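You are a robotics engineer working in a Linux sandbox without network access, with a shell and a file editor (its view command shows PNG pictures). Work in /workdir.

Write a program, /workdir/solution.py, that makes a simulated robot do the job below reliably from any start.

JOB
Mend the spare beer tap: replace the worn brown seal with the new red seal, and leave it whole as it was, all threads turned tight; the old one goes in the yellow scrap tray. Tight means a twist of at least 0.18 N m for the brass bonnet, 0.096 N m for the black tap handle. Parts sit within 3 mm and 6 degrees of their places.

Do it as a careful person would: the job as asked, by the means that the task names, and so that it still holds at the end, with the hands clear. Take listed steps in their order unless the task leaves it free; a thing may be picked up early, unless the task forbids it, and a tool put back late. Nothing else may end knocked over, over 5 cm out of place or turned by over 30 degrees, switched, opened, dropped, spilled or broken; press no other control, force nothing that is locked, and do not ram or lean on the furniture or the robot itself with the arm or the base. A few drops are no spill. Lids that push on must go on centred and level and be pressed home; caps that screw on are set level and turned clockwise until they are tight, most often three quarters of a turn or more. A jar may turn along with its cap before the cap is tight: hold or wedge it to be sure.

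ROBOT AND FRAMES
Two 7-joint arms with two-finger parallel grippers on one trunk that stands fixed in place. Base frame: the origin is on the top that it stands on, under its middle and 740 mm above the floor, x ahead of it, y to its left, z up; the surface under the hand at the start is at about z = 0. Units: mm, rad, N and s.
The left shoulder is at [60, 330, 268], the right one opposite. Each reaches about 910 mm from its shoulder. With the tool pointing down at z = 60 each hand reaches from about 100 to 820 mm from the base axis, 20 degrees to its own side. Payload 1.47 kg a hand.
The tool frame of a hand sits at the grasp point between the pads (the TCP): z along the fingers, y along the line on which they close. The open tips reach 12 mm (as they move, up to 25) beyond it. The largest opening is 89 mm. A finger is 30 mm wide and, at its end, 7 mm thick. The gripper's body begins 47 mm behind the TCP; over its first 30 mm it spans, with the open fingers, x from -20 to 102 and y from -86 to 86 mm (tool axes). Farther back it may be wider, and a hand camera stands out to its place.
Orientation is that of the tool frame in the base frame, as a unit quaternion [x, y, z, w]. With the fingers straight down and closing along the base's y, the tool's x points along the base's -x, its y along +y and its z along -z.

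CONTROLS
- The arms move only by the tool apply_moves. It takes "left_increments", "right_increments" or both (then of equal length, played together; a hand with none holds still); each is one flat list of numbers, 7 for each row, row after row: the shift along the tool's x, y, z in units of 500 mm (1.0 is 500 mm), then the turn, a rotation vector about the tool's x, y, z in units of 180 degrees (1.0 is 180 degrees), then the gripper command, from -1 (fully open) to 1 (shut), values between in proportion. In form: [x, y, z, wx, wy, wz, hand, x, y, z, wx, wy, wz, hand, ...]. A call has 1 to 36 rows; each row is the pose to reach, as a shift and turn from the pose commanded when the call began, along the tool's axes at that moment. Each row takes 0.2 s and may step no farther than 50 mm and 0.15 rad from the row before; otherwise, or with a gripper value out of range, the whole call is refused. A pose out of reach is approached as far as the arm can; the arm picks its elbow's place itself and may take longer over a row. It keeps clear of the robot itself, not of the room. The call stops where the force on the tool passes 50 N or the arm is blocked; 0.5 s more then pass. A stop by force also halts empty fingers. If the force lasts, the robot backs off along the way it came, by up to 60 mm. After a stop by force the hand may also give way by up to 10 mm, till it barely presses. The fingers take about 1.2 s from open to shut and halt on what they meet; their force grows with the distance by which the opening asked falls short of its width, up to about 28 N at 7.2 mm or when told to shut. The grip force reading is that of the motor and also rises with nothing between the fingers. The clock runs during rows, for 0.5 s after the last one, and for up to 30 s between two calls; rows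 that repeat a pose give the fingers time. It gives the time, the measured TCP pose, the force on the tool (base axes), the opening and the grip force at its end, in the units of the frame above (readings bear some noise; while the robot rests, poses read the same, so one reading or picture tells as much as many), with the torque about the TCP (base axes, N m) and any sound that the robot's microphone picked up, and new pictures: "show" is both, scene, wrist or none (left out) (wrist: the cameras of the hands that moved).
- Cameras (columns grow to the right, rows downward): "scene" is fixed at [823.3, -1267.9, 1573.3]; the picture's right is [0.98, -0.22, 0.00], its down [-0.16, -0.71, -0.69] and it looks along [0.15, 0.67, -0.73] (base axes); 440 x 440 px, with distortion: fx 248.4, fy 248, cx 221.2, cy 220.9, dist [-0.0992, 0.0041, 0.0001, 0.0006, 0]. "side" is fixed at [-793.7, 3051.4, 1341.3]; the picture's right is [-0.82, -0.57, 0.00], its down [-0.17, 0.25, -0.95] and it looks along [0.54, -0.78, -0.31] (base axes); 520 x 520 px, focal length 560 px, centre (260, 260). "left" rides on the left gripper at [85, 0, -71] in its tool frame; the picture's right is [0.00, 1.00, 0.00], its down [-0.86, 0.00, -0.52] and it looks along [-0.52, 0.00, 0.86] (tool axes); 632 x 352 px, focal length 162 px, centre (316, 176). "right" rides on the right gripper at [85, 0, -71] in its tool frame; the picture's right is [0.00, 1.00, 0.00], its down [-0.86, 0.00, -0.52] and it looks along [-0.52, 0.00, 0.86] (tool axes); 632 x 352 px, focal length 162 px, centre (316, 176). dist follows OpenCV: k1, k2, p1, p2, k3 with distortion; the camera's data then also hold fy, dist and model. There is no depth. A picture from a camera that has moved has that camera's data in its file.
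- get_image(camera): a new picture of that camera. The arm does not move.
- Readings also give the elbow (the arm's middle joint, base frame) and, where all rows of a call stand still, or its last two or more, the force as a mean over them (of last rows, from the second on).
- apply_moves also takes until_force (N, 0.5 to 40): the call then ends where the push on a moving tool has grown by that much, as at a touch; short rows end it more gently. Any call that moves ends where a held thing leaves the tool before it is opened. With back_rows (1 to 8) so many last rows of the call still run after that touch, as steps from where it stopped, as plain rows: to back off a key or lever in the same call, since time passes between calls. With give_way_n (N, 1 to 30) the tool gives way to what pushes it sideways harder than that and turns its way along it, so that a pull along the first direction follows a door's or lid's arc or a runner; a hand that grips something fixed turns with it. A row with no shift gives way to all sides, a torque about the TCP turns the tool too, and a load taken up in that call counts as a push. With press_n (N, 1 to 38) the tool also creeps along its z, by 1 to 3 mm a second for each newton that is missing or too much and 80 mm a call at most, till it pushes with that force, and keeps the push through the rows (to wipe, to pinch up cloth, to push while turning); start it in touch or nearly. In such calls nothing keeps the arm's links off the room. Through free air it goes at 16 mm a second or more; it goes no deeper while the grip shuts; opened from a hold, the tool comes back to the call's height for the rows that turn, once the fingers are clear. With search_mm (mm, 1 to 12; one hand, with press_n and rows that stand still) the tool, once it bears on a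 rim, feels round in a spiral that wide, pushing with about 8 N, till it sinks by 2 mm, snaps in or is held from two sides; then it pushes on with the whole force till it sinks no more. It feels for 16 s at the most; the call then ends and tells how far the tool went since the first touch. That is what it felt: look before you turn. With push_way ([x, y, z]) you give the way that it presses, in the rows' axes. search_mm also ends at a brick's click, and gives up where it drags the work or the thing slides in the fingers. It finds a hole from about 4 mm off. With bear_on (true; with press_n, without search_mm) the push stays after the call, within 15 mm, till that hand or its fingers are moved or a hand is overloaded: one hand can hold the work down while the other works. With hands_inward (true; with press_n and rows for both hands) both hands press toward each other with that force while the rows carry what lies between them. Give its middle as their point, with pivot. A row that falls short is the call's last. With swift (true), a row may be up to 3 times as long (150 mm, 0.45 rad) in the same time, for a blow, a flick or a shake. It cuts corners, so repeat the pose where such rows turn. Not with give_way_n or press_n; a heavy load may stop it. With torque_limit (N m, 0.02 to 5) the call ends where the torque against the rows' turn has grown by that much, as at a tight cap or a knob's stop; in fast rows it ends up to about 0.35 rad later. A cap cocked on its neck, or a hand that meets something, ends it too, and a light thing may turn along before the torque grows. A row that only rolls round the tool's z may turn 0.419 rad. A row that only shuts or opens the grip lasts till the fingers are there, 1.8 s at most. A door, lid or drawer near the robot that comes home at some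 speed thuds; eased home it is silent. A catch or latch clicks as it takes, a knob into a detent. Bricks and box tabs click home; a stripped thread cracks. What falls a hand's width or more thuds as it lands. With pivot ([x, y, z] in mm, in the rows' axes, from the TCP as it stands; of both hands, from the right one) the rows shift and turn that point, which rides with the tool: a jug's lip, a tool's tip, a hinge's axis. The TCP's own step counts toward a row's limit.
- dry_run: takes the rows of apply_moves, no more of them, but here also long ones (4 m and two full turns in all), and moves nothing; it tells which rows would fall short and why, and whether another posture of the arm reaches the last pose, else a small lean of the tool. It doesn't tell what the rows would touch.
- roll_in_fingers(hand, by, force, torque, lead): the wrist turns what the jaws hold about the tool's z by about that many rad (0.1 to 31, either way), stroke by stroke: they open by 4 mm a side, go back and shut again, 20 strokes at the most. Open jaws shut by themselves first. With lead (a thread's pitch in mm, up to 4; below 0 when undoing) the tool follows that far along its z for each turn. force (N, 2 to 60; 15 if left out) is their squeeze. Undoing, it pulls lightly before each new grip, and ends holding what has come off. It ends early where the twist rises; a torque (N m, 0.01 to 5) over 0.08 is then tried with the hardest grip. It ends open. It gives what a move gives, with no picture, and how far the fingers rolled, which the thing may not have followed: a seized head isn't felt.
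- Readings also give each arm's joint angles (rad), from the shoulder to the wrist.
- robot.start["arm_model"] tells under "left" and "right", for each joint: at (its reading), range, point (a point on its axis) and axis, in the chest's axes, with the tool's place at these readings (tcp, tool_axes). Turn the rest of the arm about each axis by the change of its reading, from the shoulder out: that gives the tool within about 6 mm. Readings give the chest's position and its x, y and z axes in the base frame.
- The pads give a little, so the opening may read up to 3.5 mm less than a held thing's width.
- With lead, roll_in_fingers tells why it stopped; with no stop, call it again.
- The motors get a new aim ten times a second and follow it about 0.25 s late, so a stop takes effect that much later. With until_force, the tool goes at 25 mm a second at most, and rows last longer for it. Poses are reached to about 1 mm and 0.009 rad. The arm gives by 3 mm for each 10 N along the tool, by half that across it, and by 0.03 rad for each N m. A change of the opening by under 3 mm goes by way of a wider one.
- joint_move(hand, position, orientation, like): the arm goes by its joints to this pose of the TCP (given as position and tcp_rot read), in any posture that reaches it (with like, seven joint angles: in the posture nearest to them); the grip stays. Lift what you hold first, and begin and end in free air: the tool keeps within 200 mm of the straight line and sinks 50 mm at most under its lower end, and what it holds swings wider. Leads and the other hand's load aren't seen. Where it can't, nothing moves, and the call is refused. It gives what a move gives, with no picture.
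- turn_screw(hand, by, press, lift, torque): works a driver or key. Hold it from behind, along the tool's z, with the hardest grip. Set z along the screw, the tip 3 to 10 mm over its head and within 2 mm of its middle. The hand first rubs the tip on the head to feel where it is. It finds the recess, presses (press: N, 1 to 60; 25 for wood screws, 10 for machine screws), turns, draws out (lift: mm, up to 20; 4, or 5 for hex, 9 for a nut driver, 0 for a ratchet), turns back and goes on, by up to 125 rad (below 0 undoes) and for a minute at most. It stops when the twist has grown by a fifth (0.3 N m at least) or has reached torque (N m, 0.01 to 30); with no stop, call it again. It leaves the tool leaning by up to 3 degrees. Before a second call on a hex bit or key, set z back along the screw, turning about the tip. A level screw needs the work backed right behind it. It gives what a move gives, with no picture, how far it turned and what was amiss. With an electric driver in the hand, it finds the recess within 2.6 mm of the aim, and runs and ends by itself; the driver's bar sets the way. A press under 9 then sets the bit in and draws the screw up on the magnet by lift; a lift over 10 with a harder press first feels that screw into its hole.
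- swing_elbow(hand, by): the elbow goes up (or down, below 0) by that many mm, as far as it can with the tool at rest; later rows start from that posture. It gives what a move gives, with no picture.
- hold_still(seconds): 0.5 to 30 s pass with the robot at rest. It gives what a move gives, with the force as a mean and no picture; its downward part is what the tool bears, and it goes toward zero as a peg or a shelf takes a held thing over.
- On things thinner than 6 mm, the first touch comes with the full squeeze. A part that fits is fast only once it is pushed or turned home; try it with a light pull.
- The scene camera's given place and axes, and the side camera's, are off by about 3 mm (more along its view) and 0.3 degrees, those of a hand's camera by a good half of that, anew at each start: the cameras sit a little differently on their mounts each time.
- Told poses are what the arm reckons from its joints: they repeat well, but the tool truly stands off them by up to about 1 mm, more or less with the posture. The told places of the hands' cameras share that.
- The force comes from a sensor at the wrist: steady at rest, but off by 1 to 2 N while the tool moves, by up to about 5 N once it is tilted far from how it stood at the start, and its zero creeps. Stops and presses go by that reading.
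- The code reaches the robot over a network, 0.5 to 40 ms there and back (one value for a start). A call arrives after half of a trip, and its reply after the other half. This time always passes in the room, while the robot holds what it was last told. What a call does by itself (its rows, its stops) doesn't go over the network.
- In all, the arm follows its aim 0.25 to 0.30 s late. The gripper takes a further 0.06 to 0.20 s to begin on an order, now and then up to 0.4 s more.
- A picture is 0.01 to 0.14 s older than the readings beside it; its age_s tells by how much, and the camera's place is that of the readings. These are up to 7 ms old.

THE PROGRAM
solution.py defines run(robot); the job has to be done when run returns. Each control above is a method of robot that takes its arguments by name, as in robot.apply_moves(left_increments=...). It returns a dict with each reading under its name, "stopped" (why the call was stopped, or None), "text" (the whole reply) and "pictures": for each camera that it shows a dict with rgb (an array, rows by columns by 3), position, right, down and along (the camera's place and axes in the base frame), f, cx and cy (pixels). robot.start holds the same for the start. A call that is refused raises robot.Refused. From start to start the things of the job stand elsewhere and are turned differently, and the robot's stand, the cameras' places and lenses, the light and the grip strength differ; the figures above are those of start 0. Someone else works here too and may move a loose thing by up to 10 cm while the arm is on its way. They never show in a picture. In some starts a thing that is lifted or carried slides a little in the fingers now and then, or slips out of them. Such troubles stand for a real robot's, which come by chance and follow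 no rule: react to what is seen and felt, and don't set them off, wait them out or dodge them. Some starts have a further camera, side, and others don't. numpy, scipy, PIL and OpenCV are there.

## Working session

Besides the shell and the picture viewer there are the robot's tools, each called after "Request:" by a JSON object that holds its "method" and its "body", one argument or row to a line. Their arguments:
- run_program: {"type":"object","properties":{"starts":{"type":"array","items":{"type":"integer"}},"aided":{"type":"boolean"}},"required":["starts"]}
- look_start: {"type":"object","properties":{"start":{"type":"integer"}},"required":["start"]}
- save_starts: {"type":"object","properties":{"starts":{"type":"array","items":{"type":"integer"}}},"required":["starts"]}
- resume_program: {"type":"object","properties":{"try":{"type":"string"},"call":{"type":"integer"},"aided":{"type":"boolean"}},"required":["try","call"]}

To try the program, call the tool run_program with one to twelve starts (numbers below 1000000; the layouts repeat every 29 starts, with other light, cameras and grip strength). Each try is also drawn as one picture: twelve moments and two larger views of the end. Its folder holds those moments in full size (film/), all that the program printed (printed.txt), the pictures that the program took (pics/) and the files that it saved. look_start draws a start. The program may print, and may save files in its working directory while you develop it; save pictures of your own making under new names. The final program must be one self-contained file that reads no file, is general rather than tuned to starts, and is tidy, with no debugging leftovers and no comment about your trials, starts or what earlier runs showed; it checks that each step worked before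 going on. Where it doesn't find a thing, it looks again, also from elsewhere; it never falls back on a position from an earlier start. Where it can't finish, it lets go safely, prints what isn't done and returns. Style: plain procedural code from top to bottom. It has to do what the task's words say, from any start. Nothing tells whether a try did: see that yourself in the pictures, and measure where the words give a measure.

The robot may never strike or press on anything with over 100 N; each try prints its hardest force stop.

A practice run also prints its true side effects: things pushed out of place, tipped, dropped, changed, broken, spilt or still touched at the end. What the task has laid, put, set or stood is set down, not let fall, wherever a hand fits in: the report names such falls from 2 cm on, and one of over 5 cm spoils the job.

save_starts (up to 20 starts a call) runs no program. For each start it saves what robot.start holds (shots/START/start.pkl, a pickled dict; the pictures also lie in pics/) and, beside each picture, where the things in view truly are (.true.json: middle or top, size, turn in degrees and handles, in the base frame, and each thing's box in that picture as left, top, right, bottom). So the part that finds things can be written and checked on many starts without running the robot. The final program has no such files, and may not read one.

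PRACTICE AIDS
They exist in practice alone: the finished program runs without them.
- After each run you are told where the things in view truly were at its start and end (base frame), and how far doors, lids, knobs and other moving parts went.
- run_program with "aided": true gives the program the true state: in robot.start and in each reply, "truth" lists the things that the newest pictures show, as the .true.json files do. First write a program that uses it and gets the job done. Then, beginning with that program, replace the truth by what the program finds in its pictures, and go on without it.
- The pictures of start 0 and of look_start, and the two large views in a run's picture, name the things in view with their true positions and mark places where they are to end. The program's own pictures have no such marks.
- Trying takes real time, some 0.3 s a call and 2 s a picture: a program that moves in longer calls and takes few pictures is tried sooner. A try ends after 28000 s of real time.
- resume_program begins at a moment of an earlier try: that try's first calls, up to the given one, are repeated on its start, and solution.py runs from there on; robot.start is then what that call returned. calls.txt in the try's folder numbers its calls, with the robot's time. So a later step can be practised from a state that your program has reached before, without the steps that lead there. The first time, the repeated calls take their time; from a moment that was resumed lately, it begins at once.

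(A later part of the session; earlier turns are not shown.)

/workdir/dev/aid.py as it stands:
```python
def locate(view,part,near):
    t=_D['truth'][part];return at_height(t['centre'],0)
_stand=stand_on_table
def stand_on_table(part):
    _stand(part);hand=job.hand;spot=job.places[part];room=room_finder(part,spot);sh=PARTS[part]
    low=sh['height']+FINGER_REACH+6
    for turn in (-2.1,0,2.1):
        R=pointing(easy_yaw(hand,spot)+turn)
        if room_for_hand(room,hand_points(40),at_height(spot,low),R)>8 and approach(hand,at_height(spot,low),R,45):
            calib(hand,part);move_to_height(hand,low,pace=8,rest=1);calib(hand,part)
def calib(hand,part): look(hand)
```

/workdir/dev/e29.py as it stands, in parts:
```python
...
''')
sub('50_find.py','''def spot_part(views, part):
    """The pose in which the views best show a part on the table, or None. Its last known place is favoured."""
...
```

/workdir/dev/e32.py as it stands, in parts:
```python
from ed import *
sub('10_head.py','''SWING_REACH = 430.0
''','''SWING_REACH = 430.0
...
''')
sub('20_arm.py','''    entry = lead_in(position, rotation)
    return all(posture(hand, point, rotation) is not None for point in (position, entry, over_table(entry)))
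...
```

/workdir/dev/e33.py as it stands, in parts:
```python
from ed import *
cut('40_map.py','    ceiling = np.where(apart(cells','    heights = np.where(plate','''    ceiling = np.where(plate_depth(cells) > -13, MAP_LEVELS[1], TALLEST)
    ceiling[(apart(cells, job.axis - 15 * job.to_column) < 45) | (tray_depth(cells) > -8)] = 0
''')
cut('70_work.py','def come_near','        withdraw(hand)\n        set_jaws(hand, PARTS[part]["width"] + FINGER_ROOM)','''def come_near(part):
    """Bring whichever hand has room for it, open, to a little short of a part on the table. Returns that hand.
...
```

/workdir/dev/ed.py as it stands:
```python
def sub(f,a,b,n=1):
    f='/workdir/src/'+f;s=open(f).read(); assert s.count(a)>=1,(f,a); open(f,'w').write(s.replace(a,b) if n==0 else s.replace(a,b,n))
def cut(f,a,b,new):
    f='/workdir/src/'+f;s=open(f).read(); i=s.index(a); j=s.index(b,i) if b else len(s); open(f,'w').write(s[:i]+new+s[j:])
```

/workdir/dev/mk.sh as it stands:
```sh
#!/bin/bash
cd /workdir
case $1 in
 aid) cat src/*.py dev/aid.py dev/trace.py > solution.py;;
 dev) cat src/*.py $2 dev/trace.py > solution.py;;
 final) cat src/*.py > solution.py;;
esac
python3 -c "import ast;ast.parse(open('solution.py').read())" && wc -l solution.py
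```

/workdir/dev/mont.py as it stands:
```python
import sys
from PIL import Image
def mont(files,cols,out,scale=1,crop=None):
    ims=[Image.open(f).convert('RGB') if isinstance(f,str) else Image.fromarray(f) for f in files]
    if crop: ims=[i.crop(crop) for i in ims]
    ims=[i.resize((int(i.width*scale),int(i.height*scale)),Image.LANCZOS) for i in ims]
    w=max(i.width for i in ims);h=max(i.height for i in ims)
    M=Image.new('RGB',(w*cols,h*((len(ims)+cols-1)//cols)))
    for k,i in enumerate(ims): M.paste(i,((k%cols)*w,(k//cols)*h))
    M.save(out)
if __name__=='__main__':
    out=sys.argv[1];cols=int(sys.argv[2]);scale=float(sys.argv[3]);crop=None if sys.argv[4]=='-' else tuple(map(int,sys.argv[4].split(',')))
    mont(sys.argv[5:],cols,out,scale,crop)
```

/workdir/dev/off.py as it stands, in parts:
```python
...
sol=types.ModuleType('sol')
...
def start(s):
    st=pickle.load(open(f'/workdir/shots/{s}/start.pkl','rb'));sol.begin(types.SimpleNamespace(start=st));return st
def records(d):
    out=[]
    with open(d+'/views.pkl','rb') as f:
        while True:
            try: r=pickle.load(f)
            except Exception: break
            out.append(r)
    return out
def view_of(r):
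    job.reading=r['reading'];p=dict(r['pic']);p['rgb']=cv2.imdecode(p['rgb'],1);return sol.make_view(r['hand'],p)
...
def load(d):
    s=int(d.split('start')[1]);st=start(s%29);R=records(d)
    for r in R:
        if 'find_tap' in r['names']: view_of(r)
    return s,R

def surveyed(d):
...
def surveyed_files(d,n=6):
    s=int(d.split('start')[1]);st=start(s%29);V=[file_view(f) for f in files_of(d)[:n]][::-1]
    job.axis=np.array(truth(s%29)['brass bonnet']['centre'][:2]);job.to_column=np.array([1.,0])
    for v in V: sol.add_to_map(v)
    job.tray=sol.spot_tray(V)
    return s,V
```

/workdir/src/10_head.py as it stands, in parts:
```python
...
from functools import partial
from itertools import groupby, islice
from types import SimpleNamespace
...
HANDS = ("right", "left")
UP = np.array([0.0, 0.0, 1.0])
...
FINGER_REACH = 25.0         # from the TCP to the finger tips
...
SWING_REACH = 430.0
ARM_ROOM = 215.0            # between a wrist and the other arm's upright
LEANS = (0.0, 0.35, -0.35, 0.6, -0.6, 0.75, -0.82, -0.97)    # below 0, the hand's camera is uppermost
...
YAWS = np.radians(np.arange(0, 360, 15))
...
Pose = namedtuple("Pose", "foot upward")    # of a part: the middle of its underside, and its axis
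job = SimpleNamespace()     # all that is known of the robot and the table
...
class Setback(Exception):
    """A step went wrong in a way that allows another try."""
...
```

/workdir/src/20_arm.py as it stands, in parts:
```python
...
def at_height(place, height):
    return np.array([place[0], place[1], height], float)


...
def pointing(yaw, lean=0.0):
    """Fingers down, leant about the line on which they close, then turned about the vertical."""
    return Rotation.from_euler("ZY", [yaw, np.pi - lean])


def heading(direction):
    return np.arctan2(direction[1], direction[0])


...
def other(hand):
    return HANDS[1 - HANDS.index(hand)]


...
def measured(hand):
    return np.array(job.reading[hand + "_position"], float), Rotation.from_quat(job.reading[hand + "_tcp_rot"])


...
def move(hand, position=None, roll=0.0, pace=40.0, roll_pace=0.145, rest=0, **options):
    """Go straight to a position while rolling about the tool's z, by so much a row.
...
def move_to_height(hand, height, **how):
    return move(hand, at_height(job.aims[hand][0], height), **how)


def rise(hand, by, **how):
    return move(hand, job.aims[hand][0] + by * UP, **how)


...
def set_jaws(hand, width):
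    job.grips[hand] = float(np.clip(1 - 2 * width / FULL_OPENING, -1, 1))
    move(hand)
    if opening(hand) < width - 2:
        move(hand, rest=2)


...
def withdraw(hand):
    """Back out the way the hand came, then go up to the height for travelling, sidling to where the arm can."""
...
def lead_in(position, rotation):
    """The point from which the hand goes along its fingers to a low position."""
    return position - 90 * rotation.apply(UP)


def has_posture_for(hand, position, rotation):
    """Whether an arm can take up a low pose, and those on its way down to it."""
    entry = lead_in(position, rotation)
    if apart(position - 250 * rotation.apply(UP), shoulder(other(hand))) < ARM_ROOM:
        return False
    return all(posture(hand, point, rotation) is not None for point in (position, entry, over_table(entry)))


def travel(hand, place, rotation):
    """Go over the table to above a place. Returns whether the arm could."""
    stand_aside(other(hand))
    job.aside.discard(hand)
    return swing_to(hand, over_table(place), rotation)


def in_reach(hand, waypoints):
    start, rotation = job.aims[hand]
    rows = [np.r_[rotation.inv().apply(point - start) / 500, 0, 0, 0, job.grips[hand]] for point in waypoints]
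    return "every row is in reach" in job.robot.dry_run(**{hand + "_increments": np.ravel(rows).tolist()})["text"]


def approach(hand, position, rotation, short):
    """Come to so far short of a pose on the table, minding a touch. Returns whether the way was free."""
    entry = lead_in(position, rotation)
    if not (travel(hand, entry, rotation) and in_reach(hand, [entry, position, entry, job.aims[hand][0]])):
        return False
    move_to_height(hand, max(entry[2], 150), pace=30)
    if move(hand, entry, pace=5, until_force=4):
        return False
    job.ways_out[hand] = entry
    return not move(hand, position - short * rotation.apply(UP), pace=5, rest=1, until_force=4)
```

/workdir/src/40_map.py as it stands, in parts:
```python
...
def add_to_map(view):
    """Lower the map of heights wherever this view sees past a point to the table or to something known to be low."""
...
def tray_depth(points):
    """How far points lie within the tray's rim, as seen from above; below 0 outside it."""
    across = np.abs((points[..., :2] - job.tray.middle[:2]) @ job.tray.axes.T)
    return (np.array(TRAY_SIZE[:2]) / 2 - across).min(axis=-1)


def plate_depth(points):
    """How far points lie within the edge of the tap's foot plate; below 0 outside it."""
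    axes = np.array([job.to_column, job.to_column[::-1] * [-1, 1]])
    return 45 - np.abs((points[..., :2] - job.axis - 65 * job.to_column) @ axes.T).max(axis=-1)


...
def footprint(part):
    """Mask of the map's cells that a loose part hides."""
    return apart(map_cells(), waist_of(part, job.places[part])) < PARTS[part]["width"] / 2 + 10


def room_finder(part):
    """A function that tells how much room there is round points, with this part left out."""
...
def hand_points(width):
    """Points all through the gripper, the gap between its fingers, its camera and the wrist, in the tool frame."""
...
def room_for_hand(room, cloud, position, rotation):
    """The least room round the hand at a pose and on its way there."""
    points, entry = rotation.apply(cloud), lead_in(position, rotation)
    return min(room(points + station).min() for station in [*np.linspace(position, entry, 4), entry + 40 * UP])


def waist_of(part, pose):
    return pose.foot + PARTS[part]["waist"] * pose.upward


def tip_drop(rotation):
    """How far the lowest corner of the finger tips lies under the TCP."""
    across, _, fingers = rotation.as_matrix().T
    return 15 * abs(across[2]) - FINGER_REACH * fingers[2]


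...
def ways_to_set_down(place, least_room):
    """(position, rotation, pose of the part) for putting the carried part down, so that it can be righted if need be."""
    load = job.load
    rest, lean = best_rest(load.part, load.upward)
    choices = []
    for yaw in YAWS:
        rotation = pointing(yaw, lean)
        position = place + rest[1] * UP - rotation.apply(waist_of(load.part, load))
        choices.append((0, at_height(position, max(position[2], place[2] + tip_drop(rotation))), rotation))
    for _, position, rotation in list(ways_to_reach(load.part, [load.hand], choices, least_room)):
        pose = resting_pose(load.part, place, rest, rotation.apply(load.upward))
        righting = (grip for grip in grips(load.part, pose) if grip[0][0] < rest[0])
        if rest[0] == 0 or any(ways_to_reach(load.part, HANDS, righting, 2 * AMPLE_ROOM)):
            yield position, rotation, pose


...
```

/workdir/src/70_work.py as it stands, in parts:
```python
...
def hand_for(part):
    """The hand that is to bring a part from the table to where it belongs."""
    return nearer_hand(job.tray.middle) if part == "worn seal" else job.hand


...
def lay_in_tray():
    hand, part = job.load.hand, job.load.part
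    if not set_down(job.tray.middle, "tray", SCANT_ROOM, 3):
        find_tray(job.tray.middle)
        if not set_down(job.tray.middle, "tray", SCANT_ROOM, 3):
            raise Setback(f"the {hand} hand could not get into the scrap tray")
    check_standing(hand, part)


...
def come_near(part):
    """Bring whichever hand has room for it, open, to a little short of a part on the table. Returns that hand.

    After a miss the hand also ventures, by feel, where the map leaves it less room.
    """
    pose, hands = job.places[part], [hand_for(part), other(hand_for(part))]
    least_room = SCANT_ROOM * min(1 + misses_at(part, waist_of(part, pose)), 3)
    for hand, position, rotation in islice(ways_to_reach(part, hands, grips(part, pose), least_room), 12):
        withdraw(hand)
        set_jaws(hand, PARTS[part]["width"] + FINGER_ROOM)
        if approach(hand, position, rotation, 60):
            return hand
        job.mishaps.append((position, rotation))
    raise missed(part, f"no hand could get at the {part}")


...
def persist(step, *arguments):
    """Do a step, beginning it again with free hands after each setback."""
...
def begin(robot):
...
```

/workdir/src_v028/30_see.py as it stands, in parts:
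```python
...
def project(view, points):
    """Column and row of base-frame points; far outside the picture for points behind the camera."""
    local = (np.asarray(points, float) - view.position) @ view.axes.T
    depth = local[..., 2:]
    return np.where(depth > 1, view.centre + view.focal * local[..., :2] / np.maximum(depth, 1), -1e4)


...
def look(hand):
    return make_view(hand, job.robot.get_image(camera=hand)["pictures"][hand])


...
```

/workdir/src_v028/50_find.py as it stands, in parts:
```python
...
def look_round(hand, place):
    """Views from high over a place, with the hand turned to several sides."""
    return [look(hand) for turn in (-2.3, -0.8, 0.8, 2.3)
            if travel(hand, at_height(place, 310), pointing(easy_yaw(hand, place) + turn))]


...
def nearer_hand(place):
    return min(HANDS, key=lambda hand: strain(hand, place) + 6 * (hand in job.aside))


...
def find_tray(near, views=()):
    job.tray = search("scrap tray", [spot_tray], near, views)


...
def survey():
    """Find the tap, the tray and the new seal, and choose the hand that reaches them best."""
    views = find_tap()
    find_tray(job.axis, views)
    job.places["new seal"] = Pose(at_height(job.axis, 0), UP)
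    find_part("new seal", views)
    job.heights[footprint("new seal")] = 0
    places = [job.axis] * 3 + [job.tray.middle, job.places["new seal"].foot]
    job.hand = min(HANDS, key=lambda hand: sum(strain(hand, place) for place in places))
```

```bash
cd /workdir/dev; cat > e34.py <<'E'
from ed import *
sub('10_head.py','ARM_ROOM = 215.0            # between a wrist and the other arm\'s upright','ARM_ROOM = 180.0            # the least between a wrist and the other arm\'s upright')
cut('20_arm.py','def approach(',None,'''def approach(hand, position, rotation, short):
    """Come to so far short of a pose on the table, minding a touch. Returns whether the way was free."""
    entry = lead_in(position, rotation)
    if travel(hand, entry, rotation) and in_reach(hand, [entry, position, entry, job.aims[hand][0]]):
        move_to_height(hand, max(entry[2], 150), pace=30)
        if not move(hand, entry, pace=5, until_force=4):
            job.ways_out[hand] = entry
            if not move(hand, position - short * rotation.apply(UP), pace=5, rest=1, until_force=4):
                return True
    job.mishaps.append((position, rotation))
    return False


''')
sub('70_work.py','''        job.mishaps.append((position, rotation))
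''','')
sub('40_map.py','''    for yaw in YAWS:
        rotation = pointing(yaw, lean)
        position = place + rest[1] * UP - rotation.apply(waist_of(load.part, load))
        choices.append((0, at_height(position, max(position[2], place[2] + tip_drop(rotation))), rotation))
''','''    for yaw, tilt in product(YAWS, (0, 0.35, -0.35) if tray_depth(place) > 0 else [0]):
        rotation = pointing(yaw, lean + tilt)
        position = place + rest[1] * UP - rotation.apply(waist_of(load.part, load))
        choices.append((abs(tilt), at_height(position, max(position[2], place[2] + tip_drop(rotation))), rotation))
''')
sub('10_head.py','import groupby, islice','import groupby, islice, product')
sub('70_work.py','return nearer_hand(job.tray.middle) if part == "worn seal" else job.hand','return job.tray_hand if part == "worn seal" else job.hand')
sub('70_work.py','''            raise Setback(f"the {hand} hand could not get into''','''            job.tray_hand = other(hand)
            raise Setback(f"the {hand} hand could not get into''')
sub('50_find.py','''    job.hand = min(HANDS, key=lambda hand: sum(''','''    job.hand = job.tray_hand = min(HANDS, key=lambda hand: sum(''')
E
python3 e34.py; cd ..; diff <(cat src_v028/*.py) <(cat src/*.py) | grep -A3 -B3 '^> $' | head -20; cat > dev/res120.py <<'E'

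def run(robot):
    begin(robot)
    A=measured('right')[0][1]>-150
    job.axis=np.array([280.,-10] if A else [330.,-410]);job.to_column=np.array([1.,0]);job.hand=job.tray_hand='right';job.on_tap=set();job.aside.add('left')
    others={'washer':(440,130),'bonnet':(340,150),'handle':(300,-150),'new seal':(278,55)} if A else {'washer':(350,-690),'bonnet':(570,-311),'handle':(350,-550),'new seal':(214,-336)}
    job.ways_out['right']=lead_in(*job.aims['right'])+40*job.aims['right'][1].apply(UP)
    views=look_round('right',job.axis)
    for v in views: add_to_map(v)
    find_tray(job.axis,views)
    for k,v in others.items():
        job.places[k]=Pose(at_height(v,0),UP);job.heights[footprint(k)]=0
    job.missing.add('new seal')
    persist(carry,'new seal',put_on)
    persist(clear_hands)
E
dev/mk.sh dev dev/res120.py
```

```text
<     for hand, position, rotation in islice(ways_to_reach(part, hands, grips(part, job.places[part]), SCANT_ROOM), 12):
---
>     """Bring whichever hand has room for it, open, to a little short of a part on the table. Returns that hand.
> 
>     After a miss the hand also ventures, by feel, where the map leaves it less room.
>     """
>     pose, hands = job.places[part], [hand_for(part), other(hand_for(part))]
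1579 solution.py
```

Request:
{"method": "resume_program", "body": {
  "try": "028_start120",
  "call": 200,
  "aided": true
}}

```text
start 120: the program crashed; ended at 2267 s after 1187 calls; force stops 0; side effects: none; picture: runs/032_start120/film.png
truly, at the start (base frame, mm): new red seal middle [278.0, 55.0, 4.0], turned -3.0 degrees; brass bonnet middle [280.0, -10.0, 114.0], turned -90.0 degrees; black tap handle middle [280.0, -10.0, 186.0], turned -90.0 degrees; scrap tray top [166.0, 11.0, 4.0], turned -169.0 degrees
truly, at the end (base frame, mm): new red seal middle [257.0, -12.0, 4.0], turned -6.0 degrees; white lever washer middle [440.0, 130.0, 4.0], turned -30.0 degrees; brass bonnet middle [340.0, 150.0, 14.0], turned -167.0 degrees; black tap handle middle [300.0, -150.0, 48.0], turned -138.0 degrees; worn brown seal middle [165.0, 8.0, 8.0], turned 30.0 degrees; scrap tray top [166.0, 11.0, 4.0], turned -169.0 degrees; clear globe middle [180.0, -610.0, 46.0], turned -90.0 degrees; red vendor lid middle [180.0, -785.0, 16.0], turned -90.0 degrees; peanut vendor leaflet middle [409.0, -700.0, 133.0], turned -90.0 degrees; pulp egg flat middle [270.0, 830.0, 9.0], turned -90.0 degrees; black gasket middle [-10.0, -785.0, 4.0], turned -90.0 degrees; silver top ring middle [-10.0, -610.0, 6.0], turned -90.0 degrees
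ere it was.
Trying again: the new seal is not to be seen where it was.
Trying again: the hand met something on its way to the new seal.
Trying again: the hand met something on its way to the new seal.
Trying again: the new seal is not to be seen where it was.
Traceback (most recent call last):
  File "solution.py", line 1577, in run
    _run(spy)
    ~~~~^^^^^
  File "solution.py", line 1518, in run
    persist(carry,'new seal',put_on)
    ~~~~~~~^^^^^^^^^^^^^^^^^^^^^^^^^
  File "solution.py", line 1449, in persist
    return step(*arguments)
  File "solution.py", line 1420, in carry
    pick_up(part)
    ~~~~~~~^^^^^^
  File "solution.py", line 1140, in pick_up
    find_part(part)
    ~~~~~~~~~^^^^^^
  File "solution.py", line 1035, in find_part
    job.places[part] = search(part, spots, job.places[part].foot, views)
                       ~~~~~~^^^^^^^^^^^^^^^^^^^^^^^^^^^^^^^^^^^^^^^^^^^
  File "solution.py", line 1023, in search
    found = spot(look_round(hand, place))
                 ~~~~~~~~~~^^^^^^^^^^^^^
  File "solution.py", line 879, in look_round
    if travel(hand, at_height(place, 310), pointing(easy_yaw(hand, place) + turn))]
       ~~~~~~^^^^^^^^^^^^^^^^^^^^^^^^^^^^^^^^^^^^^^^^^^^^^^^^^^^^^^^^^^^^^^^^^^^^^
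  File "solution.py", line 373, in travel
    stand_aside(other(hand))
    ~~~~~~~~~~~^^^^^^^^^^^^^
  File "solution.py", line 354, in stand_aside
    if hand not in job.aside and swing_to(hand, place, pointing(easy_yaw(hand, place))):
                                 ~~~~~~~~^^^^^^^^^^^^^^^^^^^^^^^^^^^^^^^^^^^^^^^^^^^^^^
  File "solution.py", line 345, in swing_to
    if joint_move(hand, position, rotation, joints):
       ~~~~~~~~~~^^^^^^^^^^^^^^^^^^^^^^^^^^^^^^^^^^
  File "solution.py", line 316, in joint_move
    job.reading = job.robot.joint_move(hand=hand, position=position.tolist(),
                  ~~~~~~~~~~~~~~~~~~~~^^^^^^^^^^^^^^^^^^^^^^^^^^^^^^^^^^^^^^^
  File "solution.py", line 1544, in w
    if _D['n']>1150: raise SystemError('call cap')
                     ^^^^^^^^^^^^^^^^^^^^^^^^^^^^^
SystemError: call cap
```

Request:
{"method": "resume_program", "body": {
  "try": "028_start128",
  "call": 205,
  "aided": true
}}

```text
start 128: the program ran to its end; ended at 512 s after 94 calls; force stops 0; side effects: none; picture: runs/033_start128/film.png
truly, at the start (base frame, mm): new red seal middle [214.0, -336.0, 4.0], turned -26.0 degrees; brass bonnet middle [330.0, -410.0, 114.0], turned -90.0 degrees; black tap handle middle [330.0, -410.0, 186.0], turned -90.0 degrees; scrap tray top [408.0, -230.0, 4.0], turned -175.0 degrees; long black stem middle [230.0, -30.0, 23.0], turned -90.0 degrees; short brass stem middle [230.0, 35.0, 17.0], turned -90.0 degrees; brass salt holder middle [230.0, -105.0, 18.0], turned -90.0 degrees; egg carrier middle [380.0, -40.0, 9.0], turned -90.0 degrees
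truly, at the end (base frame, mm): new red seal middle [329.0, -410.0, 112.0], turned -26.0 degrees; white lever washer middle [350.0, -690.0, 4.0], turned -167.0 degrees; brass bonnet middle [570.0, -311.0, 14.0], turned 175.0 degrees; black tap handle middle [350.0, -550.0, 48.0], turned 162.0 degrees; scrap tray top [408.0, -230.0, 4.0], turned -175.0 degrees; peg board middle [260.0, -585.0, 10.0], turned -90.0 degrees; clear globe middle [230.0, -1010.0, 46.0], turned -90.0 degrees
Trying again: the new seal needs a better grip for the tap.
```

```bash
cd /workdir; grep -v -E "look_round|swing_to|SPOT new seal None|set_jaws|withdraw|DRY" runs/032_start120/trace.txt | cut -c1-175 | sed 's/new seal://; s/array//g' | head -64
```

```text
   SPOT new seal (([260.75, -13.36,   4.  ]), ([0., 0., 1.])) true ([257.0, -12.0, 4.0], 0)
##### Trying again: no hand could get at the new seal.
   SPOT new seal (([254.07, -10.54,   4.  ]), ([0., 0., 1.])) true ([257.0, -12.0, 4.0], 0)
31 410.7 r pick_up/come_near/approach [195.4, 23.3, 150.7] e -43.0 -30.0 F [-0.4, 0.3, 0.0] Mz 0.0 op 35.3 0.0  
32 413.5 r pick_up/come_near/approach [194.5, 24.0, 96.0] e -43.0 -30.0 F [-0.5, 0.4, 0.3] Mz 0.0 op 35.3 0.1  
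33 415.4 r pick_up/come_near/approach [212.3, 13.2, 74.5] e -43.0 -30.0 F [-0.5, 0.3, -0.2] Mz 0.02 op 35.3 0.0  
34 PIC r pick_up/look true [257.0, -12.0, 4.0] yaw -6.0 tilt 0 in tool [10.6  0.7 86.6]
##### Trying again: the new seal is not to be seen where it was.
   SPOT new seal (([259.8 , -13.86,   4.  ]), ([0., 0., 1.])) true ([257.0, -12.0, 4.0], 0)
50 442.6 r pick_up/come_near/approach [199.3, 47.5, 150.3] e 55.8 134.7 F [-0.5, 0.3, 0.5] Mz 0.03 op 35.3 0.0  
51 446.1 r pick_up/come_near/approach [198.9, 47.3, 79.3] e 55.7 134.8 F [-0.5, 0.3, 0.1] Mz 0.02 op 35.3 0.0  
52 448.3 r pick_up/come_near/approach [216.5, 29.8, 62.0] e 55.6 134.9 F [-0.3, 0.3, 0.0] Mz 0.0 op 35.3 0.1  
53 PIC r pick_up/look true [257.0, -12.0, 4.0] yaw -6.0 tilt 0 in tool [-15.    1.   80.8]
   SPOT new seal (([255.39, -12.96,   4.  ]), ([0., 0., 1.])) true ([257.0, -12.0, 4.0], 0)
54 449.7 r pick_up [220.7, 21.5, 53.7] e 55.6 134.9 F [-0.5, 0.2, 0.2] Mz 0.04 op 35.3 0.1  
55 PIC r pick_up/look true [257.0, -12.0, 4.0] yaw -6.0 tilt 0 in tool [-13.1  -1.9  68.8]
##### Trying again: the new seal is not to be seen where it was.
   SPOT new seal (([254.52, -10.31,   4.  ]), ([0., 0., 1.])) true ([257.0, -12.0, 4.0], 0)
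178 652.5 l pick_up/come_near/approach [201.6, -62.5, 150.1] e 47.1 -135.1 F [0.2, -0.6, -0.5] Mz 0.03 op 34.8 0.0  
179 655.5 l pick_up/come_near/approach [202.1, -62.9, 91.2] e 46.9 -135.2 F [0.1, -0.6, -0.6] Mz 0.01 op 34.8 0.1  
180 657.6 l pick_up/come_near/approach [217.7, -47.1, 71.1] e 46.9 -135.2 F [0.2, -0.7, -0.5] Mz 0.03 op 34.8 0.1  
181 PIC l pick_up/look true [257.0, -12.0, 4.0] yaw -6.0 tilt 0 in tool [-13.1   2.9  84.3]
   SPOT new seal (([255.32, -11.89,   4.  ]), ([0., 0., 1.])) true ([257.0, -12.0, 4.0], 0)
182 659.1 l pick_up [226.1, -40.9, 60.2] e 46.9 -135.1 F [0.4, -0.6, -0.7] Mz 0.04 op 34.8 0.1  
183 PIC l pick_up/look true [257.0, -12.0, 4.0] yaw -6.0 tilt 0 in tool [-12.1   1.2  69.3]
   SPOT new seal (([255.71, -11.69,   4.  ]), ([0., 0., 1.])) true ([257.0, -12.0, 4.0], 0)
184 660.1 l pick_up [226.0, -40.9, 60.3] e 46.9 -135.1 F [0.3, -0.7, -0.6] Mz 0.04 op 34.8 0.1  
185 661.5 l pick_up [227.1, -39.4, 59.1] e 47.0 -135.0 F [-0.2, 0.1, -0.3] Mz 0.08 op 35.3 0.5 TOUCH 
##### Trying again: the fingers met something beside the new seal.
   SPOT new seal (([254.15, -10.53,   4.  ]), ([0., 0., 1.])) true ([257.0, -12.0, 4.0], 0)
309 869.6 r pick_up/come_near/approach [190.3, 26.2, 150.1] e 47.2 149.8 F [-0.8, -0.1, 0.4] Mz 0.06 op 35.3 0.0  
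310 872.5 r pick_up/come_near/approach [190.1, 26.5, 90.8] e 47.1 149.8 F [-1.0, 0.2, 0.5] Mz 0.04 op 35.3 0.1  
311 874.5 r pick_up/come_near/approach [209.2, 15.3, 70.7] e 47.1 149.8 F [-0.8, 0.1, 0.7] Mz 0.03 op 35.3 0.0  
312 PIC r pick_up/look true [257.0, -12.0, 4.0] yaw -6.0 tilt 0 in tool [-11.4  -0.2  85.7]
##### Trying again: the new seal is not to be seen where it was.
   SPOT new seal (([259.5 , -14.11,   4.  ]), ([0., 0., 1.])) true ([257.0, -12.0, 4.0], 0)
437 1081.2 l pick_up/come_near/approach [185.1, -57.1, 149.5] e 55.9 -150.0 F [-0.1, -0.9, -0.4] Mz 0.04 op 34.8 0.2  
438 1084.7 l pick_up/come_near/approach [185.4, -56.9, 78.6] e 55.7 -150.1 F [0.1, -1.2, 0.0] Mz 0.08 op 34.8 0.0  
439 1086.7 l pick_up/come_near/approach [206.4, -44.5, 62.5] e 55.7 -150.1 F [-0.1, -1.0, 0.0] Mz 0.05 op 34.8 0.2  
440 PIC l pick_up/look true [257.0, -12.0, 4.0] yaw -6.0 tilt 0 in tool [-14.5  -2.7  82.6]
   SPOT new seal (([255.31, -10.83,   4.  ]), ([0., 0., 1.])) true ([257.0, -12.0, 4.0], 0)
441 1088.1 l pick_up [213.2, -35.0, 53.2] e 55.7 -150.1 F [-0.1, -0.8, 0.0] Mz 0.02 op 34.8 0.0  
442 PIC l pick_up/look true [257.0, -12.0, 4.0] yaw -6.0 tilt 0 in tool [-12.8   2.1  68.6]
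##### Trying again: the new seal is not to be seen where it was.
   SPOT new seal (([254.73, -10.36,   4.  ]), ([0., 0., 1.])) true ([257.0, -12.0, 4.0], 0)
565 1291.0 r pick_up/come_near/approach [195.9, -45.1, 149.7] e -43.0 30.1 F [-1.4, 0.1, 0.3] Mz -0.08 op 35.3 0.0  
566 1293.7 r pick_up/come_near/approach [195.4, -44.1, 96.2] e -43.0 29.9 F [-1.4, -0.1, -0.2] Mz -0.07 op 35.3 0.0  
567 1295.9 r pick_up/come_near/approach [213.3, -34.2, 74.2] e -43.0 29.9 F [-1.4, -0.1, -0.3] Mz -0.07 op 35.3 0.1  
568 PIC r pick_up/look true [257.0, -12.0, 4.0] yaw -6.0 tilt 0 in tool [12.  -2.5 84.7]
##### Trying again: the new seal is not to be seen where it was.
   SPOT new seal (([254.64, -10.33,   4.  ]), ([0., 0., 1.])) true ([257.0, -12.0, 4.0], 0)
701 1518.8 r pick_up/come_near/approach [215.9, 28.3, 150.0] e -34.6 -45.0 F [-1.0, -0.2, 0.0] Mz 0.07 op 35.3 0.0  
702 1521.4 r pick_up/come_near/approach [215.9, 27.7, 105.1] e -34.5 -45.0 F [-1.0, -0.2, 0.0] Mz 0.08 op 35.3 0.1  
703 1523.6 r pick_up/come_near/approach [228.1, 16.2, 80.3] e -34.5 -45.0 F [-1.0, -0.1, 0.0] Mz 0.08 op 35.3 0.1  
704 PIC r pick_up/look true [257.0, -12.0, 4.0] yaw -6.0 tilt 0 in tool [ 9.9  0.4 85.8]
##### Trying again: the new seal is not to be seen where it was.
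   SPOT new seal (([254.98, -10.6 ,   4.  ]), ([0., 0., 1.])) true ([257.0, -12.0, 4.0], 0)
825 1720.4 r pick_up/come_near/approach [255.2, 44.0, 149.9] e -34.6 -90.0 F [-0.6, 0.5, 0.8] Mz 0.06 op 35.3 0.0  
826 1722.9 r pick_up/come_near/approach [254.9, 43.7, 104.8] e -34.5 -90.0 F [-0.8, 0.4, 0.5] Mz 0.08 op 35.3 0.1  
827 1725.1 r pick_up/come_near/approach [254.8, 26.6, 80.7] e -34.5 -90.0 F [-0.9, 0.2, 0.4] Mz 0.08 op 35.3 0.0  
828 PIC r pick_up/look true [257.0, -12.0, 4.0] yaw -6.0 tilt 0 in tool [11.6  2.1 85.1]
   SPOT new seal (([258.97, -14.1 ,   4.  ]), ([0., 0., 1.])) true ([257.0, -12.0, 4.0], 0)
829 1726.6 r pick_up [257.1, 21.7, 73.3] e -34.5 -90.1 F [-1.2, 0.7, 0.7] Mz 0.02 op 35.5 0.0 TOUCH 
##### Trying again: the hand met something on its way to the new seal.
```

```bash
cd /workdir/dev; cat > t44.py <<'E'
from off import *
R={r['n']:r for r in records('/workdir/runs/032_start120')};start(4)
for n in sorted(R)[:4]: view_of(R[n])
ims=[]
for n in (34,53,55,181,183,312,440,442,568,704,828):
    v=view_of(R[n]);im=v.rgb.copy();im[~v.free]//=2;p=sol.project(v,[257,-12,4]).astype(int);cv2.circle(im,tuple(p.tolist()),18,(0,255,0),1);ims.append(im[70:300,190:442])
mont(ims,4,'/workdir/view/m.png',1.2)
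E
python3 t44.py
```

```text
(no output)
```

View /workdir/view/m.png

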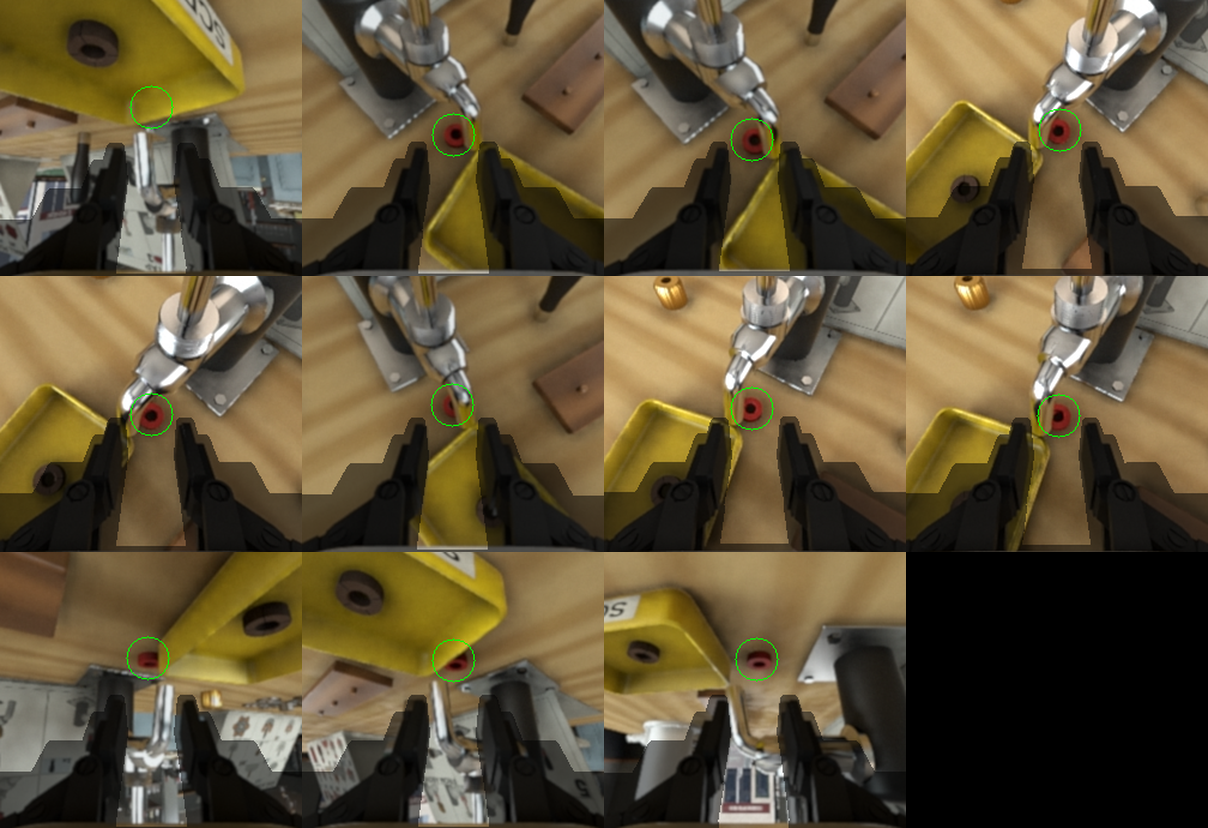

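```bash
cd /workdir; cat > dev/drag.py <<'E'

def run(robot):
    begin(robot)
    h='right';job.aside.add('left')
    job.ways_out[h]=lead_in(*job.aims[h])+40*job.aims[h][1].apply(UP)
    withdraw(h);set_jaws(h,2)
    r=pointing(np.radians(90),0.75)
    if r.apply(UP)[1]>0: r=pointing(np.radians(-90),0.75)
    across,_,fingers=r.as_matrix().T
    corner=FINGER_REACH*fingers-15*np.sign(across[2])*across
    p=np.array([257,-12+2,8.])-corner
    print(fingers,p,approach(h,p+4*UP,r,30));look(h)
    print(move(h,p+4*UP,pace=3,until_force=3))
    print(move(h,p-4*UP,pace=0.7,until_force=1.5));move(h,rest=2);look(h)
    for i in range(4):
        move(h,job.aims[h][0]+[0,10,0],pace=3);look(h)
    rise(h,20);look(h)
E
dev/mk.sh dev dev/drag.py
```

```text
1581 solution.py
```

Request:
{"method": "resume_program", "body": {
  "try": "028_start120",
  "call": 200,
  "aided": true
}}

```text
start 120: the program crashed; ended at 383 s after 23 calls; force stops 0; side effects: none; picture: runs/034_start120/film.png
truly, at the start (base frame, mm): new red seal middle [278.0, 55.0, 4.0], turned -3.0 degrees; brass bonnet middle [280.0, -10.0, 114.0], turned -90.0 degrees; black tap handle middle [280.0, -10.0, 186.0], turned -90.0 degrees; scrap tray top [166.0, 11.0, 4.0], turned -169.0 degrees
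truly, at the end (base frame, mm): new red seal middle [257.0, -12.0, 4.0], turned -6.0 degrees; brass bonnet middle [340.0, 150.0, 14.0], turned -167.0 degrees; black tap handle middle [300.0, -150.0, 48.0], turned -138.0 degrees; worn brown seal middle [165.0, 8.0, 8.0], turned 30.0 degrees; scrap tray top [166.0, 11.0, 4.0], turned -169.0 degrees; yellow scrap tray middle [166.0, 11.0, 13.0], turned -169.0 degrees; peg board middle [210.0, -185.0, 10.0], turned -90.0 degrees; brass salt holder middle [180.0, 295.0, 18.0], turned -90.0 degrees; egg carrier middle [330.0, 360.0, 9.0], turned -90.0 degrees; beer tap leaflet middle [507.0, -174.0, 133.0], turned -84.0 degrees; long black stem middle [180.0, 370.0, 23.0], turned -90.0 degrees; blue salt shaker middle [180.0, 705.0, 32.0], turned -90.0 degrees; short brass stem middle [180.0, 435.0, 17.0], turned -90.0 degrees; boiled egg middle [338.0, 796.0, 35.0], turned -90.0 degrees; pulp egg flat middle [270.0, 830.0, 9.0], turned -90.0 degrees
[ 0.   -0.68 -0.73] [257.    -3.93  36.52] True
True
True
Traceback (most recent call last):
  File "solution.py", line 1580, in run
    print('shifts',job.camera_shifts,'axis',job.axis,file=spy.log)
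                                            ^^^^^^^^
AttributeError: 'types.SimpleNamespace' object has no attribute 'axis'
```

```bash
cd /workdir; tail -19 runs/034_start120/trace.txt | cut -c1-170
```

```text
8 372.1 r None:approach [257.3, 16.8, 62.9] e -43.0 -89.8 F [1.2, 0.8, 0.3] Mz 0.1 op 2.4 0.0  
##### [ 0.   -0.68 -0.73] [257.    -3.93  36.52] True
9 PIC r None:look 
10 373.7 r None: [257.2, 11.5, 56.3] e -42.9 -89.8 F [0.1, 0.9, -0.8] Mz 0.08 op 2.9 0.1 TOUCH 
##### True
11 374.8 r None: [257.2, 11.5, 56.4] e -43.0 -89.7 F [-0.1, 0.8, 0.1] Mz 0.06 op 2.9 0.1 TOUCH 
##### True
12 376.0 r None: [257.2, 11.5, 56.4] e -43.0 -89.8 F [-0.3, 0.8, -0.2] Mz 0.08 op 2.9 0.0  
13 PIC r None:look 
14 377.4 r None: [257.0, 21.0, 56.6] e -42.9 -89.8 F [-0.6, 0.3, 0.3] Mz 0.07 op 2.9 0.0  
15 PIC r None:look 
16 378.8 r None: [257.1, 30.8, 56.8] e -42.9 -89.8 F [-0.5, 0.3, 0.4] Mz 0.06 op 2.9 0.1  
17 PIC r None:look 
18 380.3 r None: [257.1, 40.8, 56.7] e -43.0 -89.8 F [-0.7, 0.3, 0.2] Mz 0.08 op 2.9 0.0  
19 PIC r None:look 
20 381.7 r None: [257.4, 50.8, 57.0] e -42.9 -89.8 F [-0.6, -0.1, 0.1] Mz 0.07 op 2.9 0.1  
21 PIC r None:look 
22 382.5 r None: [257.0, 50.1, 76.7] e -42.9 -89.8 F [-0.6, 0.2, 0.2] Mz 0.07 op 2.9 0.0  
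23 PIC r None:look 
```

```bash
cd /workdir/dev; sed -i "s/'axis',job.axis,file/'axis',getattr(job,'axis',0),file/" trace.py; cat > t45.py <<'E'
from off import *
def drags(q):
    for yaw in sol.YAWS:
        for lean in sol.LEANS[1:]:
            r=sol.pointing(yaw,lean);across,_,fingers=r.as_matrix().T
            back=-sol.at_height(fingers,0)/np.linalg.norm(fingers[:2])
            yield lean,q+8*sol.UP+7*back-sol.FINGER_REACH*fingers+15*np.sign(across[2])*across,r,back
def best(part,q,n=1):
    room=sol.room_finder(part);cloud=sol.hand_points(2);L=[]
    for lean,p,r,back in drags(q):
        L.append((min(sol.room_for_hand(room,cloud,p,r),99),room(q+4*sol.UP+np.outer([15,25,35,45],back)).min()-9,lean,p,r,back))
    out=[]
    for l in sorted(L,key=lambda l:-min(l[:2])):
        H=[h for h in sol.HANDS if sol.has_posture_for(h,l[3],l[4])]
        if H: out.append((round(float(l[0]),1),round(float(l[1]),1),l[2],round(np.degrees(sol.heading(l[5]))),H))
        if len(out)>=n: break
    return out
if sys.argv[1]=='0':
    d,old,new,others,hand=('028_start120',(278,55),(257,-12),{'washer':(440,130),'bonnet':(340,150),'handle':(300,-150)},'right')
    s,V=surveyed_files('/workdir/runs/'+d);job.hand=hand;job.on_tap=set()
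    job.places['new seal']=sol.Pose(sol.at_height(old,0),sol.UP);job.heights[sol.footprint('new seal')]=0
    job.places['new seal']=sol.Pose(sol.at_height(new,0),sol.UP)
    for k,v in others.items(): job.places[k]=sol.Pose(sol.at_height(v,0),sol.UP)
    print(best('new seal',sol.at_height(new,0),6))
O=sum([pickle.load(open(f'/tmp/t41_{a}.pkl','rb')) for a in '012'],[])
O=sorted([o for o in O if o[3]<-3],key=lambda o:o[0])
O=O[:len(O)//2] if sys.argv[1]=='0' else O[len(O)//2:]
for d,part,q,sp in O:
    s,R,V=surveyed(d)
    r=[r for r in R if r['part']=='new seal' and 'pick_up' in r['names']][0]
    job.tray=types.SimpleNamespace(**r['tray']);job.hand=[x for x in R if x['part']=='handle'][0]['hand'];job.on_tap=set()
    job.places={k:sol.Pose(v,sol.UP) for k,v in r['places'].items()};job.heights[sol.footprint('new seal')]=0
    if part!='new seal': job.places.pop('new seal')
    job.places[part]=sol.Pose(q,sol.UP)
    print(d[-12:],part,(q[:2]-job.axis).round(),'tray',round(-sol.tray_depth(q)),'plate',round(-sol.plate_depth(q)),round(sp,1),best(part,q),flush=True)
E
export OMP_NUM_THREADS=1 OPENBLAS_NUM_THREADS=1; (timeout 560 python3 t45.py 0 & timeout 560 python3 t45.py 1; wait)
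```

```text
025_start112 new seal [ 98. -61.] tray 162 plate 16 -6.9 [(6.0, 13.3, -0.97, -150, ['left'])]
025_start112 washer [  46. -219.] tray 325 plate 174 -3.7 [(10.9, 23.6, -0.82, 120, ['right'])]
[(-0.9, 16.1, 0.75, 90, ['right', 'left']), (-4.2, -0.8, -0.82, 120, ['right']), (-4.2, 19.8, 0.75, 75, ['right', 'left']), (-4.8, -0.8, 0.75, 120, ['right']), (-5.4, 10.3, 0.75, 105, ['right', 'left']), (-5.7, 10.3, 0.6, 105, ['right'])]
/023_start91 new seal [  4. -11.] tray 47 plate 16 -6.0 [(-3.0, 13.0, 0.75, 105, ['right', 'left'])]
025_start113 washer [ 91. -59.] tray 177 plate 14 -14.0 [(1.8, 12.3, 0.6, -150, ['left'])]
/023_start91 new seal [-13.   6.] tray 34 plate 33 -4.2 [(7.8, 21.0, 0.75, 90, ['right', 'left'])]
025_start113 washer [ -1. -30.] tray 93 plate 21 -3.7 [(10.0, 9.4, 0.6, -90, ['right'])]
/023_start91 new seal [-18.  13.] tray 32 plate 38 -3.1 [(10.0, 22.1, 0.75, 90, ['right', 'left'])]
025_start113 washer [ -29. -119.] tray 163 plate 74 -3.7 [(6.0, 1.6, -0.35, 90, ['right', 'left'])]
/023_start91 new seal [-21. -20.] tray 21 plate 41 -5.0 [(-0.2, 13.6, 0.6, -120, ['left'])]
026_start105 washer [57. 61.] tray 135 plate 16 -3.7 [(15.9, 19.5, -0.97, 120, ['right'])]
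/023_start92 washer [-76. 323.] tray 195 plate 278 -6.0 [(6.0, 14.3, -0.97, -45, ['right'])]
026_start119 new seal [-48.  -2.] tray 108 plate 68 -4.1 [(-5.6, 19.5, -0.6, 150, ['right'])]
/023_start96 new seal [-50.  -4.] tray 89 plate 70 -4.5 [(-4.6, 21.2, 0.6, -90, ['right', 'left'])]
026_start119 new seal [-38.   7.] tray 96 plate 58 -3.9 [(-4.1, 20.7, 0.75, 135, ['right'])]
024_start103 new seal [111. -81.] tray 213 plate 36 -6.9 [(6.0, 19.5, -0.97, -165, ['left'])]
/026_start94 new seal [-11. -30.] tray 132 plate 31 -4.0 [(10.6, 13.3, -0.82, -135, ['left'])]
024_start103 new seal [112. -71.] tray 204 plate 26 -6.0 [(6.9, 21.0, -0.97, -165, ['left'])]
/026_start94 new seal [-27. -15.] tray 141 plate 47 -4.7 [(3.7, 21.0, -0.97, -120, ['left'])]
024_start103 new seal [ 113. -153.] tray 284 plate 108 -6.0 [(6.9, 21.2, -0.97, 180, ['left'])]
/026_start97 new seal [-52.  -2.] tray 19 plate 72 -4.1 [(-4.6, 21.3, 0.6, -120, ['left'])]
024_start103 new seal [ 113. -131.] tray 263 plate 86 -6.0 [(6.9, 21.2, -0.97, 180, ['left'])]
```

```bash
cd /workdir; sed -i 's/np.array(\[257,-12+2,8.\])/np.array([260,-12+6,8.])/; s/set_jaws(h,2)/set_jaws(h,0)/' dev/drag.py; dev/mk.sh dev dev/drag.py
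```

```text
1581 solution.py
```

Request:
{"method": "resume_program", "body": {
  "try": "028_start120",
  "call": 200,
  "aided": true
}}

```text
start 120: the program ran to its end; ended at 385 s after 23 calls; force stops 0; side effects: none; picture: runs/035_start120/film.png
truly, at the start (base frame, mm): new red seal middle [278.0, 55.0, 4.0], turned -3.0 degrees; brass bonnet middle [280.0, -10.0, 114.0], turned -90.0 degrees; black tap handle middle [280.0, -10.0, 186.0], turned -90.0 degrees; scrap tray top [166.0, 11.0, 4.0], turned -169.0 degrees
truly, at the end (base frame, mm): new red seal middle [257.0, -11.0, 4.0], turned -6.0 degrees; black tap handle middle [300.0, -150.0, 48.0], turned -138.0 degrees; worn brown seal middle [165.0, 8.0, 8.0], turned 30.0 degrees; scrap tray top [166.0, 11.0, 4.0], turned -169.0 degrees; yellow scrap tray middle [166.0, 11.0, 13.0], turned -169.0 degrees; peg board middle [210.0, -185.0, 10.0], turned -90.0 degrees; brass salt holder middle [180.0, 295.0, 18.0], turned -90.0 degrees; beer tap leaflet middle [507.0, -174.0, 133.0], turned -84.0 degrees; egg carrier middle [330.0, 360.0, 9.0], turned -90.0 degrees; long black stem middle [180.0, 370.0, 23.0], turned -90.0 degrees; blue salt shaker middle [180.0, 705.0, 32.0], turned -90.0 degrees; short brass stem middle [180.0, 435.0, 17.0], turned -90.0 degrees; boiled egg middle [338.0, 796.0, 35.0], turned -90.0 degrees; pulp egg flat middle [270.0, 830.0, 9.0], turned -90.0 degrees
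[ 0.   -0.68 -0.73] [260.     0.07  36.52] True
False
True
```

```bash
cd /workdir; tail -21 runs/035_start120/trace.txt | cut -c1-150; cd dev; cat > t44.py <<'E'
from off import *
R=records('/workdir/runs/'+sys.argv[1]);start(4)
mont([view_of(r).rgb[90:320,170:462] for r in R[-8:]],4,'/workdir/view/m.png',1.05)
E
python3 t44.py 035_start120
```

```text
8 372.1 r None:approach [260.4, 20.4, 63.5] e -43.1 -90.4 F [-0.6, 0.4, 0.2] Mz 0.07 op 0.0 20.3  
##### [ 0.   -0.68 -0.73] [260.     0.07  36.52] True
9 PIC r None:look 
10 374.9 r None: [260.4, 0.8, 40.9] e -43.1 -90.4 F [-0.6, 0.5, 0.4] Mz 0.07 op 0.0 19.9  
##### False
11 377.4 r None: [260.3, 0.5, 36.0] e -43.1 -90.4 F [-0.6, 0.2, 1.1] Mz 0.07 op 0.0 20.5 TOUCH 
##### True
12 378.6 r None: [260.3, 0.5, 36.0] e -43.1 -90.4 F [-0.8, 0.2, 0.7] Mz 0.08 op 0.0 20.2  
13 PIC r None:look 
14 380.0 r None: [259.8, 10.4, 35.7] e -43.1 -90.4 F [-0.5, 0.3, 0.2] Mz 0.06 op 0.0 20.6  
15 PIC r None:look 
16 381.5 r None: [259.7, 20.5, 35.5] e -43.1 -90.4 F [-0.6, 0.0, 0.3] Mz 0.07 op 0.0 20.2  
17 PIC r None:look 
18 382.9 r None: [259.9, 30.0, 35.1] e -43.1 -90.4 F [-0.5, 0.2, 0.2] Mz 0.06 op 0.0 20.0  
19 PIC r None:look 
20 384.3 r None: [260.1, 40.1, 36.2] e -43.1 -90.4 F [-0.5, 0.3, 0.3] Mz 0.06 op 0.0 20.6  
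21 PIC r None:look 
22 385.1 r None: [259.9, 40.1, 55.9] e -43.0 -90.2 F [-0.5, 0.0, 0.2] Mz 0.06 op 0.0 20.2  
23 PIC r None:look 
shifts {'right': array([0., 0., 0.]), 'left': array([0., 0., 0.])} axis 0
cpu 0
```

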